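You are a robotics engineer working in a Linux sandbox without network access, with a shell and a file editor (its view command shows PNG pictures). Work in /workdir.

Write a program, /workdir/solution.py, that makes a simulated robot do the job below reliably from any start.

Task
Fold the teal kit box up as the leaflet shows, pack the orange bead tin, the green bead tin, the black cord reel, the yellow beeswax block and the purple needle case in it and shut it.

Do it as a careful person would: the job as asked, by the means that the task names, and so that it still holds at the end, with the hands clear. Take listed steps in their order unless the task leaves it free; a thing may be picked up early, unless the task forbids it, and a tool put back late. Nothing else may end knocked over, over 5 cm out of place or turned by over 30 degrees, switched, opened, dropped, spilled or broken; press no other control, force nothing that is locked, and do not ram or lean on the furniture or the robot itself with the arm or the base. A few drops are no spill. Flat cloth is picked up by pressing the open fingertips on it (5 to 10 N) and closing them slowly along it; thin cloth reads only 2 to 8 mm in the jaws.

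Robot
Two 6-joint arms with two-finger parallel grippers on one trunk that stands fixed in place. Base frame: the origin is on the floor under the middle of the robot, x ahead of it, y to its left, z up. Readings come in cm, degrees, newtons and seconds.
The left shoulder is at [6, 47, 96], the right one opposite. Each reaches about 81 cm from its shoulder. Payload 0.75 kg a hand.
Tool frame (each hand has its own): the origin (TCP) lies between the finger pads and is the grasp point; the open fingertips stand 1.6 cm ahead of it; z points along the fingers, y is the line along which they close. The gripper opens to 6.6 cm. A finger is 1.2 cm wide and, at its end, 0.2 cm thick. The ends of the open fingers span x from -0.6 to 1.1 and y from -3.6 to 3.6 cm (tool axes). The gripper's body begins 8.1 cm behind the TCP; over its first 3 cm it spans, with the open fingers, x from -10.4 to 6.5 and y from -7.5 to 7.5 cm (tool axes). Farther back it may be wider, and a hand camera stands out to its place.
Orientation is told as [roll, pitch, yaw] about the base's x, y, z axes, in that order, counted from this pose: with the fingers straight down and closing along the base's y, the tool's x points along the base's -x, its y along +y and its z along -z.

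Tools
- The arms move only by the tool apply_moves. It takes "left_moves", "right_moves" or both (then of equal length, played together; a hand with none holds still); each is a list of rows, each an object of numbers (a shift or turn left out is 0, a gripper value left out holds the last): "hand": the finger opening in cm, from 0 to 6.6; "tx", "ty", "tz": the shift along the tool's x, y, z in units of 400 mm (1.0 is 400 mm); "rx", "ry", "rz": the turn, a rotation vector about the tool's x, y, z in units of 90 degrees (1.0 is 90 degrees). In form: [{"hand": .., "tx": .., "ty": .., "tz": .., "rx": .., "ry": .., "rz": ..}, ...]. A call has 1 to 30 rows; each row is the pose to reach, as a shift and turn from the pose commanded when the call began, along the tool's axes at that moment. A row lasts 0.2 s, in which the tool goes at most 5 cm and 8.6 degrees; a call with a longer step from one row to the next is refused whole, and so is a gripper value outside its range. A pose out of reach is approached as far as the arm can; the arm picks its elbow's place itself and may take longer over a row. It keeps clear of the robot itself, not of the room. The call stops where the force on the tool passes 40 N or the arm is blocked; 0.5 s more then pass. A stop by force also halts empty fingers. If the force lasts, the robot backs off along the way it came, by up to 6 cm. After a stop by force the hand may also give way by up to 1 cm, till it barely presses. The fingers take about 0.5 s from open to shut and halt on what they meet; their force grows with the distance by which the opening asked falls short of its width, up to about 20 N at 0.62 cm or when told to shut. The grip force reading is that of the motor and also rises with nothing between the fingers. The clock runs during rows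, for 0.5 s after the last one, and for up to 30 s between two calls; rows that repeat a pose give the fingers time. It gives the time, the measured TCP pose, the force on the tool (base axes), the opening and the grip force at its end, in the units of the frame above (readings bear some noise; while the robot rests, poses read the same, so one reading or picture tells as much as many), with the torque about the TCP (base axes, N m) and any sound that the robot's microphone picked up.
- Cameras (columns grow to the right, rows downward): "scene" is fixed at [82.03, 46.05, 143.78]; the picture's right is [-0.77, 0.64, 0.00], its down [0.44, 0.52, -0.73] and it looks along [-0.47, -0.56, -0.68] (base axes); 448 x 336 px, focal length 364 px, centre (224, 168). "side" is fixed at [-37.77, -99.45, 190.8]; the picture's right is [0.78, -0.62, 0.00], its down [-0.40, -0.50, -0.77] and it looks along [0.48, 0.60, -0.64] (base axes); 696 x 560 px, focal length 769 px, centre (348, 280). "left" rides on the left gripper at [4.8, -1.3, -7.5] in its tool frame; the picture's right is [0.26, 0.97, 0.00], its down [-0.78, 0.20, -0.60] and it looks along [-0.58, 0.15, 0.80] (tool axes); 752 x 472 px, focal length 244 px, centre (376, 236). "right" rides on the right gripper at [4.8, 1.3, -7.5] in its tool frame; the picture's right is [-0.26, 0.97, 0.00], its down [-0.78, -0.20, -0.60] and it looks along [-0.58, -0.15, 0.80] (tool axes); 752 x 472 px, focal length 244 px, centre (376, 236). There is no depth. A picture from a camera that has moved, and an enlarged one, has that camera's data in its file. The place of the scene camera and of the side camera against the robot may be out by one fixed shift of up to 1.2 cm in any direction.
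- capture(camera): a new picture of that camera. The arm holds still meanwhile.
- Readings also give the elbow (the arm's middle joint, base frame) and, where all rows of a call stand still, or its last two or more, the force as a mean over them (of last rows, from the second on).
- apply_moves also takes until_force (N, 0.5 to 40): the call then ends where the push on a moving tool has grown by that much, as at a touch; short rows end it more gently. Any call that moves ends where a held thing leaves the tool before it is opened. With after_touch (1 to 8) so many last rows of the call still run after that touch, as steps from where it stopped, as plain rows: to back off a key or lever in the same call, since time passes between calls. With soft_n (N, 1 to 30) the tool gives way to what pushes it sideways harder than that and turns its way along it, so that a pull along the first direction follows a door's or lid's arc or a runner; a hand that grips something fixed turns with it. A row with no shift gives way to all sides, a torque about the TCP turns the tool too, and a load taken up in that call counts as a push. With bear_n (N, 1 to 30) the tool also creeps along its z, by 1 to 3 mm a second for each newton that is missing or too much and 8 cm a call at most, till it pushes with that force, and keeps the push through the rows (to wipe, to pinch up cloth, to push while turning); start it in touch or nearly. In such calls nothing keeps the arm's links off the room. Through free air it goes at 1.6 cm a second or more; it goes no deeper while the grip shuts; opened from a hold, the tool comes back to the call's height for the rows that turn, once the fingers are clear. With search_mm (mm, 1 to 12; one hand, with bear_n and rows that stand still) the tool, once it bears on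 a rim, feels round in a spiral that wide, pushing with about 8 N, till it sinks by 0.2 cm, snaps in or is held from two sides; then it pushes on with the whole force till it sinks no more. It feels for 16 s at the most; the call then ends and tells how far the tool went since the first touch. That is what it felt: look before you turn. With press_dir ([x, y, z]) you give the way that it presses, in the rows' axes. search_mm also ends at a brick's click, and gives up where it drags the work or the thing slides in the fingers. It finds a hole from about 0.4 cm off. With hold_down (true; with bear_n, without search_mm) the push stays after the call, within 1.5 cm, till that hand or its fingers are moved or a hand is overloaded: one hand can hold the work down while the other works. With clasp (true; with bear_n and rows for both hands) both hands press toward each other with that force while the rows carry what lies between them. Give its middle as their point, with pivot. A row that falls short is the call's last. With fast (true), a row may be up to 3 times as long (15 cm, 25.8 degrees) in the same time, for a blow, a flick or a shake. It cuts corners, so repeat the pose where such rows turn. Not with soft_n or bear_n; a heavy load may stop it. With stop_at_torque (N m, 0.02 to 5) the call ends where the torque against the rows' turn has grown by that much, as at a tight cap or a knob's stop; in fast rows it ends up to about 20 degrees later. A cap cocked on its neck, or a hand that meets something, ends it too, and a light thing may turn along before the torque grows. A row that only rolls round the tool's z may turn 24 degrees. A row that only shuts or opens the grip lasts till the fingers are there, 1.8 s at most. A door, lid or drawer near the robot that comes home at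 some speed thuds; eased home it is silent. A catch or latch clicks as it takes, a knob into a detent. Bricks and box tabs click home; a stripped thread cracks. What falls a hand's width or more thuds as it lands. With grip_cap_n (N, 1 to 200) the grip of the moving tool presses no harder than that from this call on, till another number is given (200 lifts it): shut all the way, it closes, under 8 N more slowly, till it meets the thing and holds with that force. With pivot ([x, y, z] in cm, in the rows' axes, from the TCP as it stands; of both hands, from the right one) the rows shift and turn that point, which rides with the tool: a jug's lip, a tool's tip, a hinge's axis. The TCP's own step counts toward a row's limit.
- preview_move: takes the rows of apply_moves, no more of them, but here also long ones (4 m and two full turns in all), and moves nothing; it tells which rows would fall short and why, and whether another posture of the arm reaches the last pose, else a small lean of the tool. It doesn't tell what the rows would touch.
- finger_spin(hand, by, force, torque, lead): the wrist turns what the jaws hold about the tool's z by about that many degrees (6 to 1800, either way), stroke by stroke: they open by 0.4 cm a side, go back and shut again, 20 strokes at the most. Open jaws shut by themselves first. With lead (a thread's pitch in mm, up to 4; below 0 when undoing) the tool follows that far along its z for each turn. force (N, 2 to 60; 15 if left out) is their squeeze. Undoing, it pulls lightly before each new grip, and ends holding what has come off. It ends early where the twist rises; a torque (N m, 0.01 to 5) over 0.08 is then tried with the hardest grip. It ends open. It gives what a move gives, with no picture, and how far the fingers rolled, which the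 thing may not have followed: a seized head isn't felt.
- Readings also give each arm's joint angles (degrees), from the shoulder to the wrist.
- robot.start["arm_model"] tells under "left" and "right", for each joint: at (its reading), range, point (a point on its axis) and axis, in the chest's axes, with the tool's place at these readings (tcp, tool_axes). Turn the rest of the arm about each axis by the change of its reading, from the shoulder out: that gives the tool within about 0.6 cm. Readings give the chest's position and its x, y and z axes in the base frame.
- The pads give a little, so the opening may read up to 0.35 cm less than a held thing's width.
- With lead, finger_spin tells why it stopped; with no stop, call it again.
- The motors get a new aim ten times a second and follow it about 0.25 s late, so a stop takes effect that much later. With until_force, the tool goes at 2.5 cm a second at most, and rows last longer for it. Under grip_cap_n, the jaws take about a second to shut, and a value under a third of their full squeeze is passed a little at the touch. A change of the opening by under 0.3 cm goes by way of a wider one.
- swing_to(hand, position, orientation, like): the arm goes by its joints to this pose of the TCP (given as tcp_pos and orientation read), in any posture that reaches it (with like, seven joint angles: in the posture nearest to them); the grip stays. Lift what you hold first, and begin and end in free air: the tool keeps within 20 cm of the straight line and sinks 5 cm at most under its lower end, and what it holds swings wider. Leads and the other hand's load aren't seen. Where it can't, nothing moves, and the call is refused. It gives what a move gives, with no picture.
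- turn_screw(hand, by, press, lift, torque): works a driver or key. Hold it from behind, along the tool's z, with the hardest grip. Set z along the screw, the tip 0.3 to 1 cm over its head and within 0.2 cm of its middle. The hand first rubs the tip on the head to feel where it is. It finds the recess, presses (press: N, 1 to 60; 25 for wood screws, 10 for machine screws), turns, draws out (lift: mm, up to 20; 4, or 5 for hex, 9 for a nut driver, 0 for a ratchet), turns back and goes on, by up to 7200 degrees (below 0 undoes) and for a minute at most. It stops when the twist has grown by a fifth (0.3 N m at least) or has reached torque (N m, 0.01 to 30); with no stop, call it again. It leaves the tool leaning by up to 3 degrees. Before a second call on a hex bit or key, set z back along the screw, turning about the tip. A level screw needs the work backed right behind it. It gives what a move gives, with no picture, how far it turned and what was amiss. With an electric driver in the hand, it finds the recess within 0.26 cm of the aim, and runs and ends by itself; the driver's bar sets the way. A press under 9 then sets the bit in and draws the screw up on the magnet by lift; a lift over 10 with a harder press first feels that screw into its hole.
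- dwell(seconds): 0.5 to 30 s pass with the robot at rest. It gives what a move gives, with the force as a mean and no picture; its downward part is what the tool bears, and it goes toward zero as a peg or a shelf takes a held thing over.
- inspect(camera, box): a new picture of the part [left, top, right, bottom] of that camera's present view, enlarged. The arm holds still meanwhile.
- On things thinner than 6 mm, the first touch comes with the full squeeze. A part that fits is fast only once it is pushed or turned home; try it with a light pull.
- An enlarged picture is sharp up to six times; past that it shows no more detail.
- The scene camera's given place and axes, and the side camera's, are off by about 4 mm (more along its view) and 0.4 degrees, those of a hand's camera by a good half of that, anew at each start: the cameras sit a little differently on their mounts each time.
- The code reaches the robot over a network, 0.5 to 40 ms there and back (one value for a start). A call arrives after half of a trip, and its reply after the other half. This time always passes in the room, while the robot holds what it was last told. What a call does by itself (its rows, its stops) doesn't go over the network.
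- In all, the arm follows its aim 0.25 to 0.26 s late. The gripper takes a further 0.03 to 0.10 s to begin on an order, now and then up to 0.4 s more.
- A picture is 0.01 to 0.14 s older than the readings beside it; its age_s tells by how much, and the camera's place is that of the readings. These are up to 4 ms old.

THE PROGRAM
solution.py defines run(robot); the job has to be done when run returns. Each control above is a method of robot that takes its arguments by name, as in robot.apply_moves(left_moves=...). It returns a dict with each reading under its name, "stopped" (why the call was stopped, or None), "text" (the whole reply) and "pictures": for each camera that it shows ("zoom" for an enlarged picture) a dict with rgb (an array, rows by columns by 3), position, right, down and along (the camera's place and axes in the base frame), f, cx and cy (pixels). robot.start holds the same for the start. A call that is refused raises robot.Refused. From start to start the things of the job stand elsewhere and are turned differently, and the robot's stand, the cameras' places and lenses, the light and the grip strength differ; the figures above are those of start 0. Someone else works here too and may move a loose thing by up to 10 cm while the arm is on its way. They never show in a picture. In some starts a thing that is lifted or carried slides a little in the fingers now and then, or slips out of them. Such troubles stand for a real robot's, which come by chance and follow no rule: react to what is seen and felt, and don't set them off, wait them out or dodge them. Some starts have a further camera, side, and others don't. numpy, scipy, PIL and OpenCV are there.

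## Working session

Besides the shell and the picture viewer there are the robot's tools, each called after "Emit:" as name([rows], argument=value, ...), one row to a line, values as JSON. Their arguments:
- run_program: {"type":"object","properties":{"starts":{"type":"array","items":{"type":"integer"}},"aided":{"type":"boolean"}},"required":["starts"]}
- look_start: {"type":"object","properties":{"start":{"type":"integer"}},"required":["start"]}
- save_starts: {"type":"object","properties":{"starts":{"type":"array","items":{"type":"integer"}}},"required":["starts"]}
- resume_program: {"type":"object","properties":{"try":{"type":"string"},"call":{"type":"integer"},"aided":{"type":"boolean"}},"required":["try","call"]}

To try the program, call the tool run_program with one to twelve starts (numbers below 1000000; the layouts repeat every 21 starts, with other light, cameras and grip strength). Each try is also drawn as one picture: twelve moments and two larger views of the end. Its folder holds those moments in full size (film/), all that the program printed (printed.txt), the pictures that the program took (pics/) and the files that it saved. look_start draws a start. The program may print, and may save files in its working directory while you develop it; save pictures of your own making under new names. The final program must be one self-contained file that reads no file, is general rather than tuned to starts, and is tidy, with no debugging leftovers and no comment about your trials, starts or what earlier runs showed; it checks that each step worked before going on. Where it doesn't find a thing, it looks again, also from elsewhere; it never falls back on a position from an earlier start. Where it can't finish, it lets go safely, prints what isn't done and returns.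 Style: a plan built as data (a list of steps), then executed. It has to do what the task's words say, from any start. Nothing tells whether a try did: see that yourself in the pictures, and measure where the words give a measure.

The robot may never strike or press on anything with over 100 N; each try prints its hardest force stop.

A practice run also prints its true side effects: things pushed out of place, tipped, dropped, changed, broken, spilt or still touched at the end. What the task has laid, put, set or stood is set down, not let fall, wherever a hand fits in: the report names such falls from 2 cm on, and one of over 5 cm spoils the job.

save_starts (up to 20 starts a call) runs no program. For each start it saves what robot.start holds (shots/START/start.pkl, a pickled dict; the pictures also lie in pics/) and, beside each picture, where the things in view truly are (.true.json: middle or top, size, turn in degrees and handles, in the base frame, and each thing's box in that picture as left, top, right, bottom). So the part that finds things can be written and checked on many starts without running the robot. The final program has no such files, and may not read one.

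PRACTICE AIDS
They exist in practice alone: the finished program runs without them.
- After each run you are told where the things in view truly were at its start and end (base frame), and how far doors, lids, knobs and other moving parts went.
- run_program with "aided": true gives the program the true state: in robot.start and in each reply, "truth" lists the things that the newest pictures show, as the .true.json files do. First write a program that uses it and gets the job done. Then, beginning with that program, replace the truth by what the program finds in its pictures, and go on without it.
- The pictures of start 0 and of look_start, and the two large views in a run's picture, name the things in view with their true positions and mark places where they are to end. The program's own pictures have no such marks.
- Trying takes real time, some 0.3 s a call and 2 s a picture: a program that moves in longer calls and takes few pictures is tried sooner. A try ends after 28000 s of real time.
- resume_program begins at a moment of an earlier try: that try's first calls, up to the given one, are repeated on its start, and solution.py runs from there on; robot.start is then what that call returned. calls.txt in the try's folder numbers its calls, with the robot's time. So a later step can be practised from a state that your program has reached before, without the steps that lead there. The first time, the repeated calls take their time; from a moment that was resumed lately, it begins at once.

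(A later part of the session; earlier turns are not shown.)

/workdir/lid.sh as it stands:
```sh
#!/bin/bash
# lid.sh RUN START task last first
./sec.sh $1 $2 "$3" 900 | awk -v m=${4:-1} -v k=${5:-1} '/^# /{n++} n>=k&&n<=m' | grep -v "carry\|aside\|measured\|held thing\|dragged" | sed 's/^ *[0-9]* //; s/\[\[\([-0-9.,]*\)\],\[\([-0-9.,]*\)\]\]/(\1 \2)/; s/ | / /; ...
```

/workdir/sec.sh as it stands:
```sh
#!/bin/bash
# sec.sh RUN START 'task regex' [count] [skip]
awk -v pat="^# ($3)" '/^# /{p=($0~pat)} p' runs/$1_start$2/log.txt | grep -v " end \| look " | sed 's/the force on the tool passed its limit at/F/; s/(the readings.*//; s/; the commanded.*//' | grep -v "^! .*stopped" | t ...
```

Emit:
run_program(starts=[4,7,9,11,15,16,17,23,26], aided=true)

```text
start 4: the program ran to its end; ended at 1443 s after 868 calls; force stops 4, the hardest at 54 N; side effects: none; picture: runs/092_start4/film.png
truly, at the start (base frame, cm): teal kit box middle [38.5, 36.5, 74.1], turned -134.0 degrees; orange bead tin middle [29.8, 1.4, 75.0], turned 157.0 degrees; teal kit box inside top [38.7, 36.4, 74.3], turned -134.0 degrees; green bead tin middle [28.3, 9.5, 75.0], turned -92.0 degrees; black cord reel middle [48.3, -4.1, 75.1], turned -46.0 degrees; yellow beeswax block middle [39.0, 2.6, 74.9], turned 6.0 degrees; purple needle case middle [55.3, -0.4, 74.8], turned -23.0 degrees; teal kit box right side middle [31.0, 28.8, 74.1], turned to 0.0 degrees (shut 90.0, open 0.0); teal kit box right back ear middle [37.1, 22.9, 74.1], turned to 0.0 degrees (shut 90.0, open 0.0); teal kit box back wall middle [44.7, 30.6, 74.1], turned to -0.0 degrees (shut 90.0, open 0.0); teal kit box right front ear middle [24.7, 34.9, 74.1], turned to -0.0 degrees (shut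 90.0, open 0.0); teal kit box front wall middle [32.4, 42.5, 74.1], turned to -0.0 degrees (shut 90.0, open 0.0); teal kit box wall top middle [30.6, 44.2, 74.1], turned to -0.0 degrees (shut 90.0, open 0.0); teal kit box inner wall middle [28.8, 45.9, 74.1], turned to -0.0 degrees (shut 90.0, open 0.0); teal kit box right lid wing middle [43.8, 17.7, 74.1], turned to 0.0 degrees (shut 90.0, open 0.0); teal kit box lid middle [50.5, 24.9, 74.1], turned to -0.0 degrees (shut 90.0, open 0.0)
truly, at the end (base frame, cm): teal kit box middle [35.1, 13.1, 74.2], turned -12.0 degrees; orange bead tin middle [30.9, 16.0, 75.3], turned 129.0 degrees; teal kit box inside top [35.2, 13.2, 74.3], turned -12.0 degrees; green bead tin middle [39.5, 13.8, 75.3], turned -76.0 degrees; black cord reel middle [35.3, 15.3, 75.4], turned -2.0 degrees; yellow beeswax block middle [30.7, 11.8, 75.2], turned 168.0 degrees; purple needle case middle [37.7, 10.2, 75.2], turned -14.0 degrees; teal kit box right back ear middle [42.4, 17.7, 76.3], turned to 91.5 degrees (shut 90.0, open 0.0); teal kit box back wall middle [36.5, 19.4, 76.3], turned to 87.5 degrees (shut 90.0, open 0.0); teal kit box right lid wing middle [43.1, 11.9, 76.6], turned to 97.0 degrees (shut 90.0, open 0.0); teal kit box lid middle [35.3, 13.7, 78.2], turned to 95.1 degrees (shut 90.0, open 0.0); teal kit box right side middle [43.6, 11.3, 76.3], turned to 89.8 degrees (shut 90.0, open 0.0); teal kit box left back ear middle [30.3, 20.2, 76.3], turned to 91.4 degrees (shut 90.0, open 0.0); teal kit box wall top middle [33.9, 7.1, 78.4], turned to 95.1 degrees (shut 90.0, open 0.0); teal kit box right front ear middle [39.7, 5.9, 76.3], turned to 89.5 degrees (shut 90.0, open 0.0); teal kit box lid flap middle [34.1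, 7.9, 76.2], turned to 84.4 degrees (shut 90.0, open 0.0)
truly, parts that move: teal kit box right side turns from 90 (shut) to 0 (open) degrees: 0 at the start, 0 to 144.8 on the way, 89.8 at the end; teal kit box right back ear turns from 90 (shut) to 0 (open) degrees: 0 at the start, -24.6 to 172 on the way, 91.5 at the end; teal kit box back wall turns from 90 (shut) to 0 (open) degrees: -0 at the start, -0.5 to 87.5 on the way, 87.5 at the end; teal kit box right front ear turns from 90 (shut) to 0 (open) degrees: -0 at the start, -24.6 to 142.2 on the way, 89.5 at the end; teal kit box front wall turns from 90 (shut) to 0 (open) degrees: -0 at the start, -2.4 to 93.1 on the way, 89.3 at the end; teal kit box wall top turns from 90 (shut) to 0 (open) degrees: -0 at the start, -0 to 115.4 on the way, 95.1 at the end; teal kit box inner wall turns from 90 (shut) to 0 (open) degrees: -0 at the start, -2.7 to 109.1 on the way, 84 at the end; teal kit box right lid wing turns from 90 (shut) to 0 (open) degrees: 0 at the start, 0 to 172 on the way, 97 at the end
RS30 RS68 RS83 LS33 LS68 LS83 LF81 RF78 LB78 RB80 WT3 ! WT-5 WT-8 WT20 WT59 FW33 ! IW32 ! IW14 IW96 LB104 RB105 LW6 LW8 LW66 LW91 ! RW1 RW41 RW68 RW97 ! FL1 FL55 FL68 BW37 yellow+ purple+ orange+ green+ black+ LID91 | calls 868 t 1443 real 1347 cpu 38

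start 7: the program ran to its end; ended at 1175 s after 701 calls; force stops 1, the hardest at 47 N; side effects: none; picture: runs/092_start7/film.png
truly, at the start (base frame, cm): teal kit box middle [50.3, 28.5, 74.1], turned 75.0 degrees; orange bead tin middle [44.3, 11.1, 75.0], turned -147.0 degrees; teal kit box inside top [50.2, 28.5, 74.3], turned 75.0 degrees; green bead tin middle [57.3, -2.7, 75.0], turned 27.0 degrees; black cord reel middle [39.3, 1.5, 75.1], turned -9.0 degrees; yellow beeswax block middle [42.0, -4.3, 74.9], turned -70.0 degrees; purple needle case middle [29.5, 1.0, 74.8], turned -76.0 degrees; teal kit box left lid wing middle [31.5, 23.4, 74.1], turned to 0.0 degrees (shut 90.0, open 0.0); teal kit box left back ear middle [39.3, 20.2, 74.1], turned to 0.0 degrees (shut 90.0, open 0.0); teal kit box lid middle [34.2, 32.8, 74.1], turned to 0.0 degrees (shut 90.0, open 0.0); teal kit box back wall middle [42.0, 30.7, 74.1], turned to -0.0 degrees (shut 90.0, open 0.0); teal kit box lid flap middle [26.9, 34.7, 74.1], turned to 0.0 degrees (shut 90.0, open 0.0); teal kit box left side middle [47.6, 18.0, 74.1], turned to 0.0 degrees (shut 90.0, open 0.0); teal kit box right lid wing middle [36.5, 42.3, 74.1], turned to 0.0 degrees (shut 90.0, open 0.0); teal kit box right back ear middle [44.9, 41.1, 74.1], turned to 0.0 degrees (shut 90.0, open 0.0); teal kit box right side middle [53.1, 39.0, 74.1], turned to 0.0 degrees (shut 90.0, open 0.0)
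truly, at the end (base frame, cm): teal kit box middle [59.1, 29.6, 74.2], turned 97.0 degrees; orange bead tin middle [34.6, -1.2, 75.0], turned -156.0 degrees; teal kit box inside top [58.9, 29.6, 74.3], turned 97.0 degrees; green bead tin middle [57.3, -2.7, 75.0], turned 27.0 degrees; black cord reel middle [32.7, 60.1, 75.1], turned -4.0 degrees; yellow beeswax block middle [42.0, -4.3, 74.9], turned -70.0 degrees; purple needle case middle [29.6, -1.7, 74.8], turned 0.0 degrees; teal kit box right side middle [58.0, 38.2, 76.3], turned to 88.4 degrees (shut 90.0, open 0.0); teal kit box right back ear middle [52.8, 35.2, 76.4], turned to 102.5 degrees (shut 90.0, open 0.0); red warp roller middle [52.6, 54.1, 77.0], turned -90.0 degrees; teal kit box right front ear middle [64.4, 36.3, 76.4], turned to 89.5 degrees (shut 90.0, open 0.0); teal kit box wall top middle [65.1, 30.3, 78.5], turned to 76.4 degrees (shut 90.0, open 0.0); brass thumb nut middle [62.7, 54.4, 75.4], turned 90.0 degrees; teal kit box right lid wing middle [41.4, 35.5, 75.8], turned to 97.2 degrees (shut 90.0, open 0.0); teal kit box inner wall middle [64.8, 30.3, 76.5], turned to 102.4 degrees (shut 90.0, open 0.0); green cloth roller middle [52.6, 61.3, 77.0], turned -90.0 degrees
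truly, parts that move: teal kit box left lid wing turns from 90 (shut) to 0 (open) degrees: 0 at the start, 0 to 172 on the way, 99.1 at the end; teal kit box left back ear turns from 90 (shut) to 0 (open) degrees: 0 at the start, -21.5 to 172 on the way, 102.4 at the end; teal kit box lid turns from 90 (shut) to 0 (open) degrees: 0 at the start, -0.5 to 1 on the way, 0.3 at the end; teal kit box back wall turns from 90 (shut) to 0 (open) degrees: -0 at the start, -0.3 to 4.6 on the way, -0 at the end; teal kit box lid flap turns from 90 (shut) to 0 (open) degrees: 0 at the start, 0 to 132.4 on the way, 68.1 at the end; teal kit box left side turns from 90 (shut) to 0 (open) degrees: 0 at the start, 0 to 143.6 on the way, 88.4 at the end; teal kit box right lid wing turns from 90 (shut) to 0 (open) degrees: 0 at the start, 0 to 172 on the way, 97.2 at the end; teal kit box right back ear turns from 90 (shut) to 0 (open) degrees: 0 at the start, -20.1 to 172 on the way, 102.5 at the end
LS15 LS34 LS68 LS80 LS85 RS24 RS68 RS63 RS85 LF79 RF78 LB78 RB78 WT10 WT22 WT34 WT65 FW33 IW96 LB103 RB103 LW35 LW68 LW91 ! RW1 RW34 RW68 RW97 FL35 FL67 ! BW-1 ! BW-1 ! BW-1 ! BW-1 TROUBLE the back wall doesn't stay as it should | calls 701 t 1175 real 1124 cpu 36

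start 9: the program ran to its end; ended at 1453 s after 813 calls; force stops 1, the hardest at 40 N; side effects: none; picture: runs/092_start9/film.png
truly, at the start (base frame, cm): teal kit box middle [37.9, 7.4, 74.1], turned -82.0 degrees; orange bead tin middle [39.0, -19.6, 75.0], turned 92.0 degrees; teal kit box inside top [38.1, 7.4, 74.3], turned -82.0 degrees; green bead tin middle [28.4, -14.0, 75.0], turned 93.0 degrees; black cord reel middle [47.0, -20.6, 75.1], turned -157.0 degrees; yellow beeswax block middle [52.5, -11.2, 74.9], turned -32.0 degrees; purple needle case middle [38.1, -11.8, 74.8], turned -72.0 degrees; teal kit box front wall middle [29.4, 6.2, 74.1], turned to -0.0 degrees (shut 90.0, open 0.0); teal kit box wall top middle [27.0, 5.8, 74.1], turned to -0.0 degrees (shut 90.0, open 0.0); teal kit box right side middle [39.4, -3.4, 74.1], turned to 0.0 degrees (shut 90.0, open 0.0); teal kit box inner wall middle [24.5, 5.5, 74.1], turned to 0.0 degrees (shut 90.0, open 0.0); teal kit box right front ear middle [30.7, -4.5, 74.1], turned to -0.0 degrees (shut 90.0, open 0.0); teal kit box back wall middle [46.4, 8.5, 74.1], turned to -0.0 degrees (shut 90.0, open 0.0); teal kit box left side middle [36.4, 18.1, 74.1], turned to 0.0 degrees (shut 90.0, open 0.0); teal kit box left front ear middle [27.7, 16.8, 74.1], turned to -0.0 degrees (shut 90.0, open 0.0); teal kit box right back ear middle [47.8, -2.2, 74.1], turned to 0.0 degrees (shut 90.0, open 0.0)
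truly, at the end (base frame, cm): teal kit box middle [34.1, 16.2, 74.1], turned 0.0 degrees; orange bead tin middle [29.5, 17.7, 75.3], turned 123.0 degrees; teal kit box inside top [34.1, 16.4, 74.3], turned 0.0 degrees; green bead tin middle [38.6, 17.4, 75.3], turned 137.0 degrees; black cord reel middle [33.9, 18.8, 75.4], turned -153.0 degrees; yellow beeswax block middle [30.2, 14.0, 75.2], turned 0.0 degrees; purple needle case middle [36.9, 13.8, 75.1], turned 0.0 degrees; teal kit box lid middle [34.1, 16.9, 78.2], turned to 94.7 degrees (shut 90.0, open 0.0); teal kit box back wall middle [34.1, 22.7, 76.3], turned to 87.5 degrees (shut 90.0, open 0.0); teal kit box left back ear middle [27.9, 22.2, 76.3], turned to 92.0 degrees (shut 90.0, open 0.0); teal kit box right back ear middle [40.4, 22.2, 76.3], turned to 91.9 degrees (shut 90.0, open 0.0); teal kit box left lid wing middle [26.2, 16.7, 76.6], turned to 99.3 degrees (shut 90.0, open 0.0); teal kit box right lid wing middle [42.1, 16.6, 76.6], turned to 98.8 degrees (shut 90.0, open 0.0); teal kit box wall top middle [34.1, 10.1, 78.5], turned to 82.2 degrees (shut 90.0, open 0.0); teal kit box left side middle [25.4, 16.3, 76.3], turned to 89.8 degrees (shut 90.0, open 0.0); teal kit box right side middle [42.8, 16.2, 76.3], turned to 89.8 degrees (shut 90.0, open 0.0)
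truly, parts that move: teal kit box front wall turns from 90 (shut) to 0 (open) degrees: -0 at the start, -0.2 to 93.5 on the way, 89.4 at the end; teal kit box wall top turns from 90 (shut) to 0 (open) degrees: -0 at the start, -0.1 to 110.6 on the way, 82.2 at the end; teal kit box right side turns from 90 (shut) to 0 (open) degrees: 0 at the start, 0 to 143.6 on the way, 89.8 at the end; teal kit box inner wall turns from 90 (shut) to 0 (open) degrees: 0 at the start, -3.6 to 109.3 on the way, 96.8 at the end; teal kit box right front ear turns from 90 (shut) to 0 (open) degrees: -0 at the start, -21.4 to 136.5 on the way, 89.5 at the end; teal kit box back wall turns from 90 (shut) to 0 (open) degrees: -0 at the start, -0.4 to 87.5 on the way, 87.5 at the end; teal kit box left side turns from 90 (shut) to 0 (open) degrees: 0 at the start, 0 to 139.8 on the way, 89.8 at the end; teal kit box left front ear turns from 90 (shut) to 0 (open) degrees: -0 at the start, -12.7 to 141.4 on the way, 89.5 at the end
LS31 LS68 LS63 LS81 RS29 RS68 RS77 RS78 RS85 LF79 ! RF74 LB80 RB80 WT12 WT15 WT29 WT60 FW28 IW96 LB103 RB104 LW9 LW64 LW99 RW38 RW69 RW99 FL35 FL68 BW39 yellow- yellow+ purple+ orange+ ! green- green+ black- black+ LID105 LID85 LID92 | calls 813 t 1453 real 1371 cpu 39

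start 11: the program ran to its end; ended at 46 s after 42 calls; force stops 0; side effects: none; picture: runs/092_start11/film.png
truly, at the start (base frame, cm): teal kit box middle [45.6, 22.6, 74.1], turned 6.0 degrees; orange bead tin middle [30.6, -7.9, 75.0], turned -104.0 degrees; teal kit box inside top [45.6, 22.7, 74.3], turned 6.0 degrees; green bead tin middle [29.2, 6.2, 75.0], turned -148.0 degrees; black cord reel middle [38.2, -1.7, 75.1], turned 82.0 degrees; yellow beeswax block middle [44.9, 1.8, 74.9], turned -121.0 degrees; purple needle case middle [52.4, -5.2, 74.8], turned -125.0 degrees; teal kit box left front ear middle [35.8, 12.7, 74.1], turned to -0.0 degrees (shut 90.0, open 0.0); teal kit box inner wall middle [47.1, 9.1, 74.1], turned to 0.0 degrees (shut 90.0, open 0.0); teal kit box back wall middle [44.7, 31.1, 74.1], turned to -0.0 degrees (shut 90.0, open 0.0); teal kit box left back ear middle [34.0, 29.9, 74.1], turned to 0.0 degrees (shut 90.0, open 0.0); teal kit box left lid wing middle [34.1, 38.3, 74.1], turned to 0.0 degrees (shut 90.0, open 0.0); teal kit box lid middle [43.9, 39.1, 74.1], turned to 0.0 degrees (shut 90.0, open 0.0); teal kit box wall top middle [46.8, 11.6, 74.1], turned to 0.0 degrees (shut 90.0, open 0.0); teal kit box left side middle [34.9, 21.4, 74.1], turned to 0.0 degrees (shut 90.0, open 0.0); teal kit box front wall middle [46.6, 14.0, 74.1], turned to -0.0 degrees (shut 90.0, open 0.0)
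truly, at the end (base frame, cm): teal kit box middle [45.6, 22.6, 74.1], turned 6.0 degrees; orange bead tin middle [30.6, -7.9, 75.0], turned -104.0 degrees; teal kit box inside top [45.6, 22.7, 74.3], turned 6.0 degrees; green bead tin middle [29.2, 6.2, 75.0], turned -148.0 degrees; black cord reel middle [38.2, -1.7, 75.1], turned 82.0 degrees; yellow beeswax block middle [44.9, 1.8, 74.9], turned -121.0 degrees; purple needle case middle [52.4, -5.2, 74.8], turned -125.0 degrees; green cloth roller middle [52.6, 66.2, 77.0], turned -90.0 degrees; red warp roller middle [52.6, 59.0, 77.0], turned -90.0 degrees; blue parts board middle [58.2, 62.5, 75.5], turned -90.0 degrees; teal kit box lid flap middle [43.1, 46.6, 74.1], turned to 0.0 degrees (shut 90.0, open 0.0); brass thumb nut middle [62.7, 59.3, 75.4], turned 90.0 degrees; brown clamp bar middle [66.2, 66.1, 75.4], turned -90.0 degrees; teal kit box lid middle [43.9, 39.1, 74.1], turned to 0.0 degrees (shut 90.0, open 0.0); teal kit box left lid wing middle [34.1, 38.3, 74.1], turned to 0.0 degrees (shut 90.0, open 0.0); teal kit box right lid wing middle [53.6, 40.4, 74.1], turned to 0.0 degrees (shut 90.0, open 0.0)
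truly, parts that move: teal kit box left front ear turns from 90 (shut) to 0 (open) degrees: -0 at the start, -0 to -0 on the way, -0 at the end; teal kit box inner wall turns from 90 (shut) to 0 (open) degrees: 0 at the start, 0 to 0 on the way, 0 at the end; teal kit box back wall turns from 90 (shut) to 0 (open) degrees: -0 at the start, -0 to -0 on the way, -0 at the end; teal kit box left back ear turns from 90 (shut) to 0 (open) degrees: 0 at the start, 0 to 0 on the way, 0 at the end; teal kit box left lid wing turns from 90 (shut) to 0 (open) degrees: 0 at the start, 0 to 0 on the way, 0 at the end; teal kit box lid turns from 90 (shut) to 0 (open) degrees: 0 at the start, 0 to 0 on the way, 0 at the end; teal kit box wall top turns from 90 (shut) to 0 (open) degrees: 0 at the start, 0 to 0 on the way, 0 at the end; teal kit box left side turns from 90 (shut) to 0 (open) degrees: 0 at the start, 0 to 0 on the way, 0 at the end
CRASH (42, 32), (38, 52)]
               ~~~~~~~~~~~^^^^^^^
KeyError: Thing(name='orange bead tin', length=3.7, width=3.7, height=2.0, hue=(-22, 20), vivid=(0.3, 3), slot=(-4.5, 2.2, 90), white_below=True)
 | calls 42 t 46 real 49 cpu 3

start 15: the program ran to its end; ended at 1357 s after 740 calls; force stops 1, the hardest at 40 N; side effects: none; picture: runs/092_start15/film.png
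truly, at the start (base frame, cm): teal kit box middle [40.9, 18.7, 74.1], turned -87.0 degrees; orange bead tin middle [48.4, -0.9, 75.0], turned 73.0 degrees; teal kit box inside top [41.1, 18.7, 74.3], turned -87.0 degrees; green bead tin middle [27.9, -3.4, 75.0], turned 67.0 degrees; black cord reel middle [56.8, 4.0, 75.1], turned -36.0 degrees; yellow beeswax block middle [26.7, 5.0, 74.9], turned -111.0 degrees; purple needle case middle [45.9, -9.5, 74.8], turned 73.0 degrees; teal kit box front wall middle [32.4, 18.2, 74.1], turned to -0.0 degrees (shut 90.0, open 0.0); teal kit box wall top middle [29.9, 18.0, 74.1], turned to -0.0 degrees (shut 90.0, open 0.0); teal kit box left front ear middle [31.5, 28.9, 74.1], turned to -0.0 degrees (shut 90.0, open 0.0); teal kit box left side middle [40.3, 29.5, 74.1], turned to 0.0 degrees (shut 90.0, open 0.0); teal kit box inner wall middle [27.4, 17.9, 74.1], turned to 0.0 degrees (shut 90.0, open 0.0); teal kit box back wall middle [49.5, 19.2, 74.1], turned to -0.0 degrees (shut 90.0, open 0.0); teal kit box left back ear middle [48.8, 30.0, 74.1], turned to 0.0 degrees (shut 90.0, open 0.0); teal kit box right front ear middle [32.8, 7.4, 74.1], turned to -0.0 degrees (shut 90.0, open 0.0); teal kit box right side middle [41.6, 7.9, 74.1], turned to 0.0 degrees (shut 90.0, open 0.0)
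truly, at the end (base frame, cm): teal kit box middle [42.7, 17.4, 74.1], turned 145.0 degrees; orange bead tin middle [48.4, -0.9, 75.0], turned 73.0 degrees; teal kit box inside top [42.6, 17.2, 74.3], turned 145.0 degrees; green bead tin middle [34.3, 55.6, 75.0], turned 174.0 degrees; black cord reel middle [56.8, 4.0, 75.1], turned -36.0 degrees; yellow beeswax block middle [29.4, 52.8, 74.9], turned -45.0 degrees; purple needle case middle [45.9, -9.5, 74.8], turned 73.0 degrees; teal kit box right back ear middle [33.7, 15.8, 76.5], turned to 80.2 degrees (shut 90.0, open 0.0); teal kit box left back ear middle [44.1, 7.5, 76.5], turned to 60.3 degrees (shut 90.0, open 0.0); teal kit box lid middle [33.1, 3.8, 74.2], turned to -0.0 degrees (shut 90.0, open 0.0); teal kit box back wall middle [37.8, 10.4, 74.2], turned to 0.0 degrees (shut 90.0, open 0.0); teal kit box right lid wing middle [25.0, 9.2, 74.2], turned to 0.2 degrees (shut 90.0, open 0.0); teal kit box right side middle [35.5, 22.5, 76.3], turned to 84.2 degrees (shut 90.0, open 0.0); teal kit box lid flap middle [28.7, -2.4, 74.2], turned to -0.0 degrees (shut 90.0, open 0.0); teal kit box inner wall middle [47.0, 23.5, 79.3], turned to 74.0 degrees (shut 90.0, open 0.0); teal kit box left lid wing middle [41.0, -2.1, 74.2], turned to 0.1 degrees (shut 90.0, open 0.0)
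truly, parts that move: teal kit box front wall turns from 90 (shut) to 0 (open) degrees: -0 at the start, -0.4 to 93.1 on the way, 51 at the end; teal kit box wall top turns from 90 (shut) to 0 (open) degrees: -0 at the start, -0.1 to 118.6 on the way, 23.7 at the end; teal kit box left front ear turns from 90 (shut) to 0 (open) degrees: -0 at the start, -22.2 to 138.8 on the way, 82 at the end; teal kit box left side turns from 90 (shut) to 0 (open) degrees: 0 at the start, 0 to 143.9 on the way, 83.6 at the end; teal kit box inner wall turns from 90 (shut) to 0 (open) degrees: 0 at the start, -4.4 to 128.7 on the way, 74 at the end; teal kit box back wall turns from 90 (shut) to 0 (open) degrees: -0 at the start, -0.3 to 4.8 on the way, 0 at the end; teal kit box left back ear turns from 90 (shut) to 0 (open) degrees: 0 at the start, -22.2 to 137.3 on the way, 60.3 at the end; teal kit box right front ear turns from 90 (shut) to 0 (open) degrees: -0 at the start, -19.9 to 141 on the way, 82.5 at the end
LS30 LS68 LS81 LS84 RS28 RS65 RS78 RS84 LF77 RF77 LB75 RB80 WT8 ! WT20 WT23 WT27 WT39 WT59 FW26 IW66 IW39 IW39 IW41 IW40 IW46 IW69 TROUBLE the inner wall doesn't stay as it should | calls 740 t 1357 real 1430 cpu 27

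start 16: the program ran to its end; ended at 1518 s after 1007 calls; force stops 4, the hardest at 52 N; side effects: none; picture: runs/092_start16/film.png
truly, at the start (base frame, cm): teal kit box middle [34.0, 27.2, 74.1], turned -93.0 degrees; orange bead tin middle [36.5, -2.0, 75.0], turned 97.0 degrees; teal kit box inside top [34.2, 27.2, 74.3], turned -93.0 degrees; green bead tin middle [49.9, -5.3, 75.0], turned 43.0 degrees; black cord reel middle [29.8, -6.5, 75.1], turned 24.0 degrees; yellow beeswax block middle [34.2, 9.1, 74.9], turned -46.0 degrees; purple needle case middle [42.8, -1.5, 74.8], turned -100.0 degrees; teal kit box right side middle [33.6, 16.4, 74.1], turned to 0.0 degrees (shut 90.0, open 0.0); teal kit box right back ear middle [42.1, 16.0, 74.1], turned to 0.0 degrees (shut 90.0, open 0.0); teal kit box back wall middle [42.6, 26.8, 74.1], turned to -0.0 degrees (shut 90.0, open 0.0); teal kit box right front ear middle [24.8, 16.8, 74.1], turned to -0.0 degrees (shut 90.0, open 0.0); teal kit box front wall middle [25.5, 27.6, 74.1], turned to -0.0 degrees (shut 90.0, open 0.0); teal kit box right lid wing middle [50.5, 16.7, 74.1], turned to 0.0 degrees (shut 90.0, open 0.0); teal kit box lid middle [50.6, 26.5, 74.1], turned to -0.0 degrees (shut 90.0, open 0.0); teal kit box wall top middle [23.0, 27.7, 74.1], turned to -0.0 degrees (shut 90.0, open 0.0); teal kit box inner wall middle [20.5, 27.8, 74.1], turned to -0.0 degrees (shut 90.0, open 0.0)
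truly, at the end (base frame, cm): teal kit box middle [39.2, 23.2, 74.1], turned -10.0 degrees; orange bead tin middle [35.2, 26.2, 75.3], turned -78.0 degrees; teal kit box inside top [39.3, 23.4, 74.3], turned -10.0 degrees; green bead tin middle [43.1, 23.2, 75.3], turned 161.0 degrees; black cord reel middle [38.7, 25.0, 75.8], turned -98.0 degrees; yellow beeswax block middle [34.9, 21.7, 75.2], turned 170.0 degrees; purple needle case middle [41.5, 20.2, 75.1], turned -10.0 degrees; teal kit box lid flap middle [42.6, 42.3, 85.4], turned to 53.2 degrees (shut 90.0, open 0.0); teal kit box left lid wing middle [33.7, 38.3, 81.7], turned to 96.3 degrees (shut 90.0, open 0.0); teal kit box lid middle [41.8, 37.6, 80.2], turned to -0.5 degrees (shut 90.0, open 0.0); teal kit box right lid wing middle [49.5, 35.5, 81.7], turned to 99.5 degrees (shut 90.0, open 0.0); teal kit box left back ear middle [34.0, 29.8, 76.3], turned to 102.2 degrees (shut 90.0, open 0.0); red warp roller middle [47.6, 59.0, 77.0], turned -90.0 degrees; teal kit box back wall middle [40.6, 31.2, 75.5], turned to 36.9 degrees (shut 90.0, open 0.0); teal kit box left side middle [30.7, 24.7, 76.3], turned to 89.8 degrees (shut 90.0, open 0.0); green cloth roller middle [47.6, 66.2, 77.0], turned -90.0 degrees
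truly, parts that move: teal kit box right side turns from 90 (shut) to 0 (open) degrees: 0 at the start, 0 to 141.8 on the way, 89.7 at the end; teal kit box right back ear turns from 90 (shut) to 0 (open) degrees: 0 at the start, -16.3 to 172 on the way, 102.4 at the end; teal kit box back wall turns from 90 (shut) to 0 (open) degrees: -0 at the start, -0.2 to 38.1 on the way, 36.9 at the end; teal kit box right front ear turns from 90 (shut) to 0 (open) degrees: -0 at the start, -16.4 to 142.1 on the way, 89.5 at the end; teal kit box front wall turns from 90 (shut) to 0 (open) degrees: -0 at the start, -1.9 to 93.4 on the way, 89.3 at the end; teal kit box right lid wing turns from 90 (shut) to 0 (open) degrees: 0 at the start, 0 to 172 on the way, 99.5 at the end; teal kit box lid turns from 90 (shut) to 0 (open) degrees: -0 at the start, -0.6 to 11.6 on the way, -0.5 at the end; teal kit box wall top turns from 90 (shut) to 0 (open) degrees: -0 at the start, -0.1 to 121.5 on the way, 94.2 at the end
! LS-1 LS24 LS68 LS83 RS30 RS6 RS36 RS68 RS81 LF79 RF79 ! LB77 RB82 WT6 WT20 WT24 WT38 WT60 FW28 IW96 LB103 RB104 ! LW3 LW60 LW96 RW39 RW68 RW99 FL41 FL69 BW37 yellow+ purple+ orange+ green+ ! black- black- ! black- ! black- ! black- ! black- ! black- ! black- TROUBLE the black cord reel doesn't stay as it should | calls 1007 t 1518 real 1319 cpu 46

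start 17: the program ran to its end; ended at 1790 s after 1096 calls; force stops 0; side effects: none; picture: runs/092_start17/film.png
truly, at the start (base frame, cm): teal kit box middle [36.7, 18.8, 74.1], turned -72.0 degrees; orange bead tin middle [35.0, 0.7, 75.0], turned -65.0 degrees; teal kit box inside top [36.9, 18.8, 74.3], turned -72.0 degrees; green bead tin middle [55.7, 1.8, 75.0], turned 150.0 degrees; black cord reel middle [38.3, -9.7, 75.1], turned 60.0 degrees; yellow beeswax block middle [28.9, -7.4, 74.9], turned 60.0 degrees; purple needle case middle [48.2, -5.2, 74.8], turned 25.0 degrees; teal kit box front wall middle [28.5, 16.2, 74.1], turned to -0.0 degrees (shut 90.0, open 0.0); teal kit box wall top middle [26.2, 15.4, 74.1], turned to -0.0 degrees (shut 90.0, open 0.0); teal kit box inner wall middle [23.8, 14.7, 74.1], turned to 0.0 degrees (shut 90.0, open 0.0); teal kit box right front ear middle [31.6, 5.8, 74.1], turned to -0.0 degrees (shut 90.0, open 0.0); teal kit box right side middle [40.0, 8.5, 74.1], turned to 0.0 degrees (shut 90.0, open 0.0); teal kit box left front ear middle [25.0, 26.4, 74.1], turned to -0.0 degrees (shut 90.0, open 0.0); teal kit box left side middle [33.4, 29.1, 74.1], turned to 0.0 degrees (shut 90.0, open 0.0); teal kit box back wall middle [44.9, 21.4, 74.1], turned to -0.0 degrees (shut 90.0, open 0.0); teal kit box right back ear middle [48.1, 11.1, 74.1], turned to 0.0 degrees (shut 90.0, open 0.0)
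truly, at the end (base frame, cm): teal kit box middle [34.0, 13.5, 74.2], turned 1.0 degrees; orange bead tin middle [29.5, 14.8, 75.3], turned -114.0 degrees; teal kit box inside top [34.0, 13.7, 74.3], turned 1.0 degrees; green bead tin middle [39.1, 13.9, 75.3], turned -165.0 degrees; black cord reel middle [34.3, 16.5, 75.4], turned 116.0 degrees; yellow beeswax block middle [30.3, 11.4, 75.2], turned 6.0 degrees; purple needle case middle [37.2, 11.1, 75.2], turned -13.0 degrees; teal kit box lid flap middle [33.9, 17.2, 88.2], turned to 88.8 degrees (shut 90.0, open 0.0); teal kit box left lid wing middle [25.9, 19.1, 82.9], turned to 99.2 degrees (shut 90.0, open 0.0); teal kit box lid middle [33.9, 20.7, 83.2], turned to 56.5 degrees (shut 90.0, open 0.0); teal kit box right lid wing middle [41.9, 19.2, 82.9], turned to 97.7 degrees (shut 90.0, open 0.0); teal kit box wall top middle [34.0, 7.4, 78.4], turned to 95.0 degrees (shut 90.0, open 0.0); teal kit box front wall middle [34.0, 7.1, 76.3], turned to 89.3 degrees (shut 90.0, open 0.0); teal kit box inner wall middle [34.0, 7.8, 76.3], turned to 84.0 degrees (shut 90.0, open 0.0); teal kit box left front ear middle [28.1, 7.4, 76.2], turned to 89.6 degrees (shut 90.0, open 0.0); teal kit box left side middle [25.4, 13.5, 76.3], turned to 91.8 degrees (shut 90.0, open 0.0)
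truly, parts that move: teal kit box front wall turns from 90 (shut) to 0 (open) degrees: -0 at the start, -0.3 to 93.3 on the way, 89.3 at the end; teal kit box wall top turns from 90 (shut) to 0 (open) degrees: -0 at the start, -0.1 to 116.2 on the way, 95 at the end; teal kit box inner wall turns from 90 (shut) to 0 (open) degrees: 0 at the start, -3.9 to 108.7 on the way, 84 at the end; teal kit box right front ear turns from 90 (shut) to 0 (open) degrees: -0 at the start, -27.9 to 134.5 on the way, 89.6 at the end; teal kit box right side turns from 90 (shut) to 0 (open) degrees: 0 at the start, 0 to 146.5 on the way, 91.8 at the end; teal kit box left front ear turns from 90 (shut) to 0 (open) degrees: -0 at the start, -27.6 to 141.2 on the way, 89.6 at the end; teal kit box left side turns from 90 (shut) to 0 (open) degrees: 0 at the start, 0 to 145.9 on the way, 91.8 at the end; teal kit box back wall turns from 90 (shut) to 0 (open) degrees: -0 at the start, -0.4 to 86.5 on the way, 52.1 at the end
LS23 LS68 LS82 RS18 RS23 RS68 RS76 RS87 LS86 LF78 RF74 LB81 RB73 WT3 WT16 WT30 WT59 FW29 IW96 LB103 RB104 LW8 LW37 LW68 LW100 RW33 RW67 RW98 FL32 FL67 ! BW-2 BW39 yellow+ purple- purple+ orange+ green+ black+ ! LID12 LID57 ! LID56 ! LID56 ! LID57 ! LID58 TROUBLE the lid doesn't stay as it should | calls 1096 t 1790 real 1684 cpu 52

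start 23: the program ran to its end; ended at 1384 s after 786 calls; force stops 1, the hardest at 59 N; side effects: none; picture: runs/092_start23/film.png
truly, at the start (base frame, cm): teal kit box middle [54.6, 20.0, 74.1], turned -4.0 degrees; orange bead tin middle [29.2, 11.8, 75.0], turned -96.0 degrees; teal kit box inside top [54.6, 20.1, 74.3], turned -4.0 degrees; green bead tin middle [53.6, -4.0, 75.0], turned -1.0 degrees; black cord reel middle [39.8, 2.6, 75.1], turned -77.0 degrees; yellow beeswax block middle [33.5, -2.6, 74.9], turned 101.0 degrees; purple needle case middle [43.0, -4.3, 74.8], turned 33.0 degrees; teal kit box left back ear middle [44.4, 29.2, 74.1], turned to 0.0 degrees (shut 90.0, open 0.0); teal kit box left side middle [43.8, 20.7, 74.1], turned to 0.0 degrees (shut 90.0, open 0.0); teal kit box left lid wing middle [45.9, 37.5, 74.1], turned to 0.0 degrees (shut 90.0, open 0.0); teal kit box left front ear middle [43.2, 11.9, 74.1], turned to -0.0 degrees (shut 90.0, open 0.0); teal kit box inner wall middle [53.6, 6.5, 74.1], turned to 0.0 degrees (shut 90.0, open 0.0); teal kit box back wall middle [55.1, 28.5, 74.1], turned to -0.0 degrees (shut 90.0, open 0.0); teal kit box wall top middle [53.8, 8.9, 74.1], turned to 0.0 degrees (shut 90.0, open 0.0); teal kit box lid middle [55.7, 36.6, 74.1], turned to 0.0 degrees (shut 90.0, open 0.0); teal kit box front wall middle [54.0, 11.4, 74.1], turned to -0.0 degrees (shut 90.0, open 0.0)
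truly, at the end (base frame, cm): teal kit box middle [32.5, 16.2, 74.1], turned -8.0 degrees; orange bead tin middle [28.1, 19.1, 75.3], turned -89.0 degrees; teal kit box inside top [32.5, 16.4, 74.3], turned -8.0 degrees; green bead tin middle [37.4, 17.3, 75.3], turned 47.0 degrees; black cord reel middle [32.7, 19.3, 75.4], turned -96.0 degrees; yellow beeswax block middle [27.6, 14.7, 75.2], turned -9.0 degrees; purple needle case middle [35.4, 13.7, 75.1], turned -9.0 degrees; teal kit box wall top middle [31.6, 10.2, 78.5], turned to 83.6 degrees (shut 90.0, open 0.0); teal kit box left front ear middle [25.8, 11.1, 76.3], turned to 89.5 degrees (shut 90.0, open 0.0); teal kit box front wall middle [31.6, 9.9, 76.3], turned to 89.3 degrees (shut 90.0, open 0.0); teal kit box inner wall middle [31.7, 10.6, 76.4], turned to 95.4 degrees (shut 90.0, open 0.0); teal kit box lid flap middle [31.8, 11.0, 76.1], turned to 84.4 degrees (shut 90.0, open 0.0); teal kit box lid middle [32.6, 16.9, 78.2], turned to 95.2 degrees (shut 90.0, open 0.0); teal kit box right front ear middle [37.5, 9.3, 76.3], turned to 89.5 degrees (shut 90.0, open 0.0); teal kit box left lid wing middle [24.7, 17.9, 76.6], turned to 99.9 degrees (shut 90.0, open 0.0); teal kit box left side middle [24.0, 17.5, 76.3], turned to 89.8 degrees (shut 90.0, open 0.0)
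truly, parts that move: teal kit box left back ear turns from 90 (shut) to 0 (open) degrees: 0 at the start, -43 to 172 on the way, 92.6 at the end; teal kit box left side turns from 90 (shut) to 0 (open) degrees: 0 at the start, -0.1 to 150 on the way, 89.8 at the end; teal kit box left lid wing turns from 90 (shut) to 0 (open) degrees: 0 at the start, 0 to 172 on the way, 99.9 at the end; teal kit box left front ear turns from 90 (shut) to 0 (open) degrees: -0 at the start, -43 to 143.6 on the way, 89.5 at the end; teal kit box inner wall turns from 90 (shut) to 0 (open) degrees: 0 at the start, -5.4 to 108.8 on the way, 95.4 at the end; teal kit box back wall turns from 90 (shut) to 0 (open) degrees: -0 at the start, -0.3 to 87.6 on the way, 87.6 at the end; teal kit box wall top turns from 90 (shut) to 0 (open) degrees: 0 at the start, -0.1 to 122.1 on the way, 83.6 at the end; teal kit box lid turns from 90 (shut) to 0 (open) degrees: 0 at the start, -0.5 to 95.2 on the way, 95.2 at the end
! LS-3 LS31 LS68 LS81 RS26 RS68 LS89 RS81 RS87 LF80 RF76 LB77 RB83 WT5 WT9 WT26 WT59 FW32 IW96 LB103 RB103 LW60 LW100 RW59 RW97 FL55 FL66 ! BW1 BW42 yellow+ purple- purple+ orange+ green- green+ black+ LID90 | calls 786 t 1384 real 1254 cpu 46

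start 26: the program ran to its end; ended at 1166 s after 680 calls; force stops 1, the hardest at 40 N; side effects: none; picture: runs/092_start26/film.png
truly, at the start (base frame, cm): teal kit box middle [32.5, 8.8, 74.1], turned -62.0 degrees; orange bead tin middle [37.0, -17.2, 75.0], turned -82.0 degrees; teal kit box inside top [32.7, 8.9, 74.3], turned -62.0 degrees; green bead tin middle [37.1, -9.6, 75.0], turned 110.0 degrees; black cord reel middle [29.6, -15.2, 75.1], turned -127.0 degrees; yellow beeswax block middle [43.7, -10.1, 74.9], turned -125.0 degrees; purple needle case middle [52.0, -6.6, 74.8], turned 171.0 degrees; teal kit box back wall middle [40.1, 12.9, 74.1], turned to -0.0 degrees (shut 90.0, open 0.0); teal kit box left side middle [27.4, 18.3, 74.1], turned to 0.0 degrees (shut 90.0, open 0.0); teal kit box left back ear middle [34.9, 22.4, 74.1], turned to 0.0 degrees (shut 90.0, open 0.0); teal kit box front wall middle [25.0, 4.7, 74.1], turned to -0.0 degrees (shut 90.0, open 0.0); teal kit box left front ear middle [19.7, 14.1, 74.1], turned to -0.0 degrees (shut 90.0, open 0.0); teal kit box wall top middle [22.8, 3.5, 74.1], turned to -0.0 degrees (shut 90.0, open 0.0); teal kit box right side middle [37.7, -0.7, 74.1], turned to 0.0 degrees (shut 90.0, open 0.0); teal kit box lid middle [47.2, 16.8, 74.1], turned to -0.0 degrees (shut 90.0, open 0.0); teal kit box right front ear middle [30.0, -4.9, 74.1], turned to -0.0 degrees (shut 90.0, open 0.0)
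truly, at the end (base frame, cm): teal kit box middle [33.6, 15.6, 74.1], turned 2.0 degrees; orange bead tin middle [28.8, 17.4, 75.3], turned -49.0 degrees; teal kit box inside top [33.6, 15.8, 74.3], turned 2.0 degrees; green bead tin middle [38.5, 17.6, 75.3], turned 149.0 degrees; black cord reel middle [33.1, 18.2, 75.4], turned -45.0 degrees; yellow beeswax block middle [30.0, 13.3, 75.2], turned -179.0 degrees; purple needle case middle [36.8, 13.6, 75.1], turned -179.0 degrees; teal kit box right back ear middle [39.6, 21.9, 76.3], turned to 89.6 degrees (shut 90.0, open 0.0); teal kit box right lid wing middle [41.5, 16.4, 76.5], turned to 99.1 degrees (shut 90.0, open 0.0); teal kit box right side middle [42.2, 15.9, 76.3], turned to 89.8 degrees (shut 90.0, open 0.0); teal kit box back wall middle [33.4, 22.1, 76.3], turned to 87.3 degrees (shut 90.0, open 0.0); teal kit box lid middle [33.6, 16.3, 78.1], turned to 95.8 degrees (shut 90.0, open 0.0); teal kit box left back ear middle [27.2, 21.5, 76.3], turned to 89.5 degrees (shut 90.0, open 0.0); teal kit box right front ear middle [39.7, 9.7, 76.3], turned to 89.5 degrees (shut 90.0, open 0.0); teal kit box wall top middle [33.8, 9.5, 78.5], turned to 81.2 degrees (shut 90.0, open 0.0); teal kit box lid flap middle [33.8, 10.3, 76.1], turned to 83.7 degrees (shut 90.0, open 0.0)
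truly, parts that move: teal kit box back wall turns from 90 (shut) to 0 (open) degrees: -0 at the start, -0.3 to 87.3 on the way, 87.3 at the end; teal kit box left side turns from 90 (shut) to 0 (open) degrees: 0 at the start, -0.1 to 141.9 on the way, 89.8 at the end; teal kit box left back ear turns from 90 (shut) to 0 (open) degrees: 0 at the start, -16.7 to 172 on the way, 89.5 at the end; teal kit box front wall turns from 90 (shut) to 0 (open) degrees: -0 at the start, -0.1 to 93.1 on the way, 89.4 at the end; teal kit box left front ear turns from 90 (shut) to 0 (open) degrees: -0 at the start, -16.7 to 142.5 on the way, 89.5 at the end; teal kit box wall top turns from 90 (shut) to 0 (open) degrees: -0 at the start, -0 to 114.1 on the way, 81.2 at the end; teal kit box right side turns from 90 (shut) to 0 (open) degrees: 0 at the start, 0 to 143.9 on the way, 89.8 at the end; teal kit box lid turns from 90 (shut) to 0 (open) degrees: -0 at the start, -0.5 to 95.9 on the way, 95.8 at the end
LS4 LS34 LS68 LS80 LS84 RS26 RS68 RS80 RS86 LF79 RF75 LB75 RB76 WT8 ! WT16 WT61 FW32 IW96 LB104 RB105 LW59 LW96 RW40 RW69 RW100 FL42 FL69 BW39 yellow+ purple+ orange+ green+ black+ LID99 | calls 680 t 1166 real 1107 cpu 33
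```

```bash
cd /workdir; ./sec.sh 092 7 'back wall' 40 | cut -c1-230; echo; ./lid.sh 092 17 'lid' 2 | cut -c1-170
```

```text
# back wall call 622 t=1082
  622 route [34.0,12.0,-10.0] 1.90 21.19 1 w6.59 g0 F-5/-0 | BW-0 LID0 FL68 @59.1,29.6,97 t0
  622 aside purple needle case 200 w6.59 g0 F-5/-0 | BW-0 LID0 FL68 @59.1,29.6,97 t0
  624 measured left [29.0,53.59,315.0] [29.19,53.63,133.6] [29.0,-1.41,0.0] w6.59 g0 F2/0 | BW-0 LID0 FL68 @59.1,29.6,97 t0
  630 carry 1.92 0 w1.92 g12 F2/0 | BW-0 LID0 FL68 @59.1,29.6,97 t0
  631 carry 1.92 1.33 w1.92 g11 F-4/-0 | BW-0 LID0 FL68 @59.1,29.6,97 t0
  632 carry 1.92 3.98 w1.92 g12 F2/1 | BW-0 LID0 FL68 @59.1,29.6,97 t0
  640 aside orange bead tin 248 w6.59 g0 F-4/-0 | BW-0 LID0 FL68 @59.1,29.6,97 t0
  643 measured left [36.5,56.09,75.0] [36.7,55.94,45.0] [34.0,-1.41,75.0] w6.59 g0 F3/-0 | BW-0 LID0 FL68 @59.1,29.6,97 t0
  647 carry 3.58 0 w3.58 g12 F5/0 | BW-0 LID0 FL68 @59.1,29.6,97 t0
  648 carry 3.58 1.30 w3.58 g12 F-4/-1 | BW-0 LID0 FL68 @59.1,29.6,97 t0
  649 carry 3.58 4.51 w3.58 g12 F1/0 | BW-0 LID0 FL68 @59.1,29.6,97 t0
  656 aside black cord reel 256 w6.59 g0 F-5/1 | BW-0 LID0 FL68 @59.1,29.6,97 t0
  658 route [34.0,12.0,-10.0] 1.90 21.19 1 w6.59 g0 F2/-1 | BW-0 LID0 FL68 @59.1,29.6,97 t0
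! back wall: the black cord reel is in the box's way
= est FW90 WT83 IW96 FL68 LS90 LF90 LB103 LW99 RS90 RF90 RB103 RW97 @58.2,29.8,97
= tru FW90 WT76 IW102 FL68 LS88 LF90 LB102 LW99 RS88 RF90 RB102 RW97 @59.1,29.6,97 t0
# back wall call 665 t=1140
  665 route [34.0,12.0,-10.0] 1.90 21.19 1 w6.59 g0 F-2/-0 | BW-0 LID0 FL68 @59.1,29.6,97 t0
  665 aside black cord reel 256 w6.59 g0 F-2/-0 | BW-0 LID0 FL68 @59.1,29.6,97 t0
  669 route [34.0,12.0,-10.0] 1.90 21.19 1 w6.59 g0 F3/-0 | BW-0 LID0 FL68 @59.1,29.6,97 t0
! back wall: the black cord reel is in the box's way
= est FW90 WT83 IW96 FL68 LS90 LF90 LB103 LW99 RS90 RF90 RB103 RW97 @58.3,29.8,97
= tru FW90 WT76 IW102 FL68 LS88 LF90 LB102 LW99 RS88 RF90 RB102 RW97 @59.1,29.6,97 t0
# back wall call 676 t=1151
  676 route [34.0,12.0,-10.0] 1.90 21.19 1 w6.59 g0 F-4/-1 | BW-0 LID0 FL68 @59.1,29.6,97 t0
  676 aside black cord reel 256 w6.59 g0 F-4/-1 | BW-0 LID0 FL68 @59.1,29.6,97 t0
  680 route [34.0,12.0,-10.0] 1.90 21.19 1 w6.59 g0 F2/0 | BW-0 LID0 FL68 @59.1,29.6,97 t0
! back wall: the black cord reel is in the box's way
= est FW90 WT83 IW96 FL68 LS90 LF90 LB103 LW99 RS90 RF90 RB103 RW98 @58.2,29.8,97
= tru FW90 WT76 IW102 FL68 LS88 LF90 LB102 LW99 RS88 RF90 RB102 RW97 @59.1,29.6,97 t0
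# back wall call 687 t=1161
  687 route [34.0,12.0,-10.0] 1.90 21.19 1 w6.59 g0 F-2/0 | BW-0 LID0 FL68 @59.1,29.6,97 t0
  687 aside black cord reel 256 w6.59 g0 F-2/0 | BW-0 LID0 FL68 @59.1,29.6,97 t0
  691 route [34.0,12.0,-10.0] 1.90 21.19 1 w6.59 g0 F3/0 | BW-0 LID0 FL68 @59.1,29.6,97 t0
! back wall: the black cord reel is in the box's way
= est FW90 WT83 IW96 BW-1 LID1 FL69 LS90 LF90 LB103 LW99 RS90 RF90 RB103 RW98 @58.2,29.8,97
= tru FW90 WT76 IW102 FL68 LS88 LF90 LB102 LW99 RS88 RF90 RB102 RW97 @59.1,29.6,97 t0
TROUBLE the back wall doesn't stay as it should

# lid call 787 t=1345
route [34.0,16.0,0.0] 2.5 5.4 1 w6.5 g0 F-4/-0 BW39 LID-0 FL53 @35.6,8.0,-18
hold [-0.1,-0.0,-0.1] 21.5 w3.4 g0 F22/-3 BW39 LID-0 FL53 @33.8,16.0,-1
over (-5.0,17.9 -0.3,13.3) w6.5 g0 F2/21 BW39 LID6 FL53 @33.8,16.0,-1
bend (-2.8,17.0 -0.2,13.9) w3.9 g0 F-5/21 BW39 LID6 FL69 @33.8,16.0,-1
bend (-3.2,16.7 -0.2,14.0) w3.9 g1 F-5/20 BW39 LID7 FL75 @33.8,16.1,-1
bend (-3.3,16.2 -0.3,14.0) w3.7 g1 F-3/20 BW39 LID7 FL86 @33.8,16.1,-1
bend (-3.6,16.0 0.2,13.7) w4.5 g21 F5/20 BW39 LID-2 FL77 @33.8,16.0,0
bend (-3.7,15.9 0.1,13.7) w4.5 g21 F13/20 BW39 LID-2 FL78 @33.8,16.0,0
bend (-2.9,15.0 0.8,12.8) w4.4 g21 F12/21 BW39 LID-6 FL97 @33.8,16.0,0
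lead 126 (-8.2,11.7 -4.9,11.8) w3.3 g20 F0/18 BW39 LID2 FL119 @33.8,11.9,10
lead 144 (-9.9,9.8 -7.4,10.6) w2.6 g9 F4/19 BW39 LID14 FL94 @33.8,9.4,2
! lid: the lid doesn't follow the fingers
= est BW43 LID12 FL87 LS90 LF90 LB103 LW99 RS90 RF90 RB102 RW98 @33.3,7.7,1
= tru BW46 LID7 FL88 LS90 LF90 LB103 LW99 RS90 RF90 RB103 RW98 @32.9,8.0,1
# lid call 852 t=1436
route [34.0,16.0,0.0] 2.5 4.0 1 w6.5 g0 F2/1 BW46 LID7 FL88 @32.9,8.0,1
hold [-0.2,-0.0,-0.2] 20.0 w3.4 g0 F20/-4 BW46 LID7 FL88 @33.8,16.2,0
over (-3.6,18.1 1.0,13.5) w6.5 g0 F-2/19 BW46 LID11 FL88 @33.8,16.2,0
bend (-1.8,16.3 1.1,13.6) w4.0 g0 F-5/19 BW46 LID12 FL89 @33.8,15.8,-1
bend (-1.9,15.8 1.0,13.6) w3.6 g0 F-5/20 BW46 LID13 FL98 @33.8,15.8,-1
bend (-1.9,15.6 1.1,13.6) w3.6 g1 F-3/19 BW46 LID13 FL102 @33.8,15.8,-1
bend (-1.9,15.0 0.9,13.3) w3.3 g1 F2/18 BW46 LID13 FL112 @33.8,15.8,-1
bend (-1.5,14.6 1.1,13.1) w3.0 g1 F2/19 BW46 LID13 FL123 @33.8,15.8,-1
bend (-1.2,14.5 1.1,13.1) w2.7 g1 F1/18 BW46 LID12 FL127 @34.0,15.2,0
lead 126 (-7.5,11.8 -5.3,11.9) w2.2 g3 F1/18 BW46 LID30 FL140 @34.0,15.2,0
lead 144 (-9.2,9.2 -7.2,9.9) w2.2 g3 F1/18 BW46 LID47 FL144 @34.0,15.2,0
lead 158 (-10.4,6.8 -8.6,8.0) w2.1 g3 F2/-4 BW46 LID62 FL150 @34.1,14.5,0
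lead 168 (-10.6,4.9 -8.9,6.5) w2.3 g3 F3/-3 BW46 LID73 FL149 @34.1,14.5,0
home (-12.2,5.0 -8.8,6.1) w3.5 g20 F8/-3 BW46 LID75 FL133 @34.1,14.5,0
home (-12.5,4.8 -8.9,4.9) w3.6 g1 F-2/-3 BW46 LID88 FL91 @34.0,15.2,-1
home (-12.6,5.2 -9.1,4.4) w3.6 g0 F-3/-2 BW46 LID91 FL89 @34.0,15.2,-1
pressed (-12.4,4.7 -8.9,4.0) w3.5 g0 F4/-2 BW46 LID95 FL88 @34.0,15.2,-1
= est BW51 LID57 FL88 LS90 LF90 LB104 LW98 RS90 RF90 RB103 RW96 @34.3,14.9,-0
= tru BW52 LID56 FL89 LS90 LF90 LB92 LW99 RS90 RF90 RB92 RW98 @34.0,15.2,0
```

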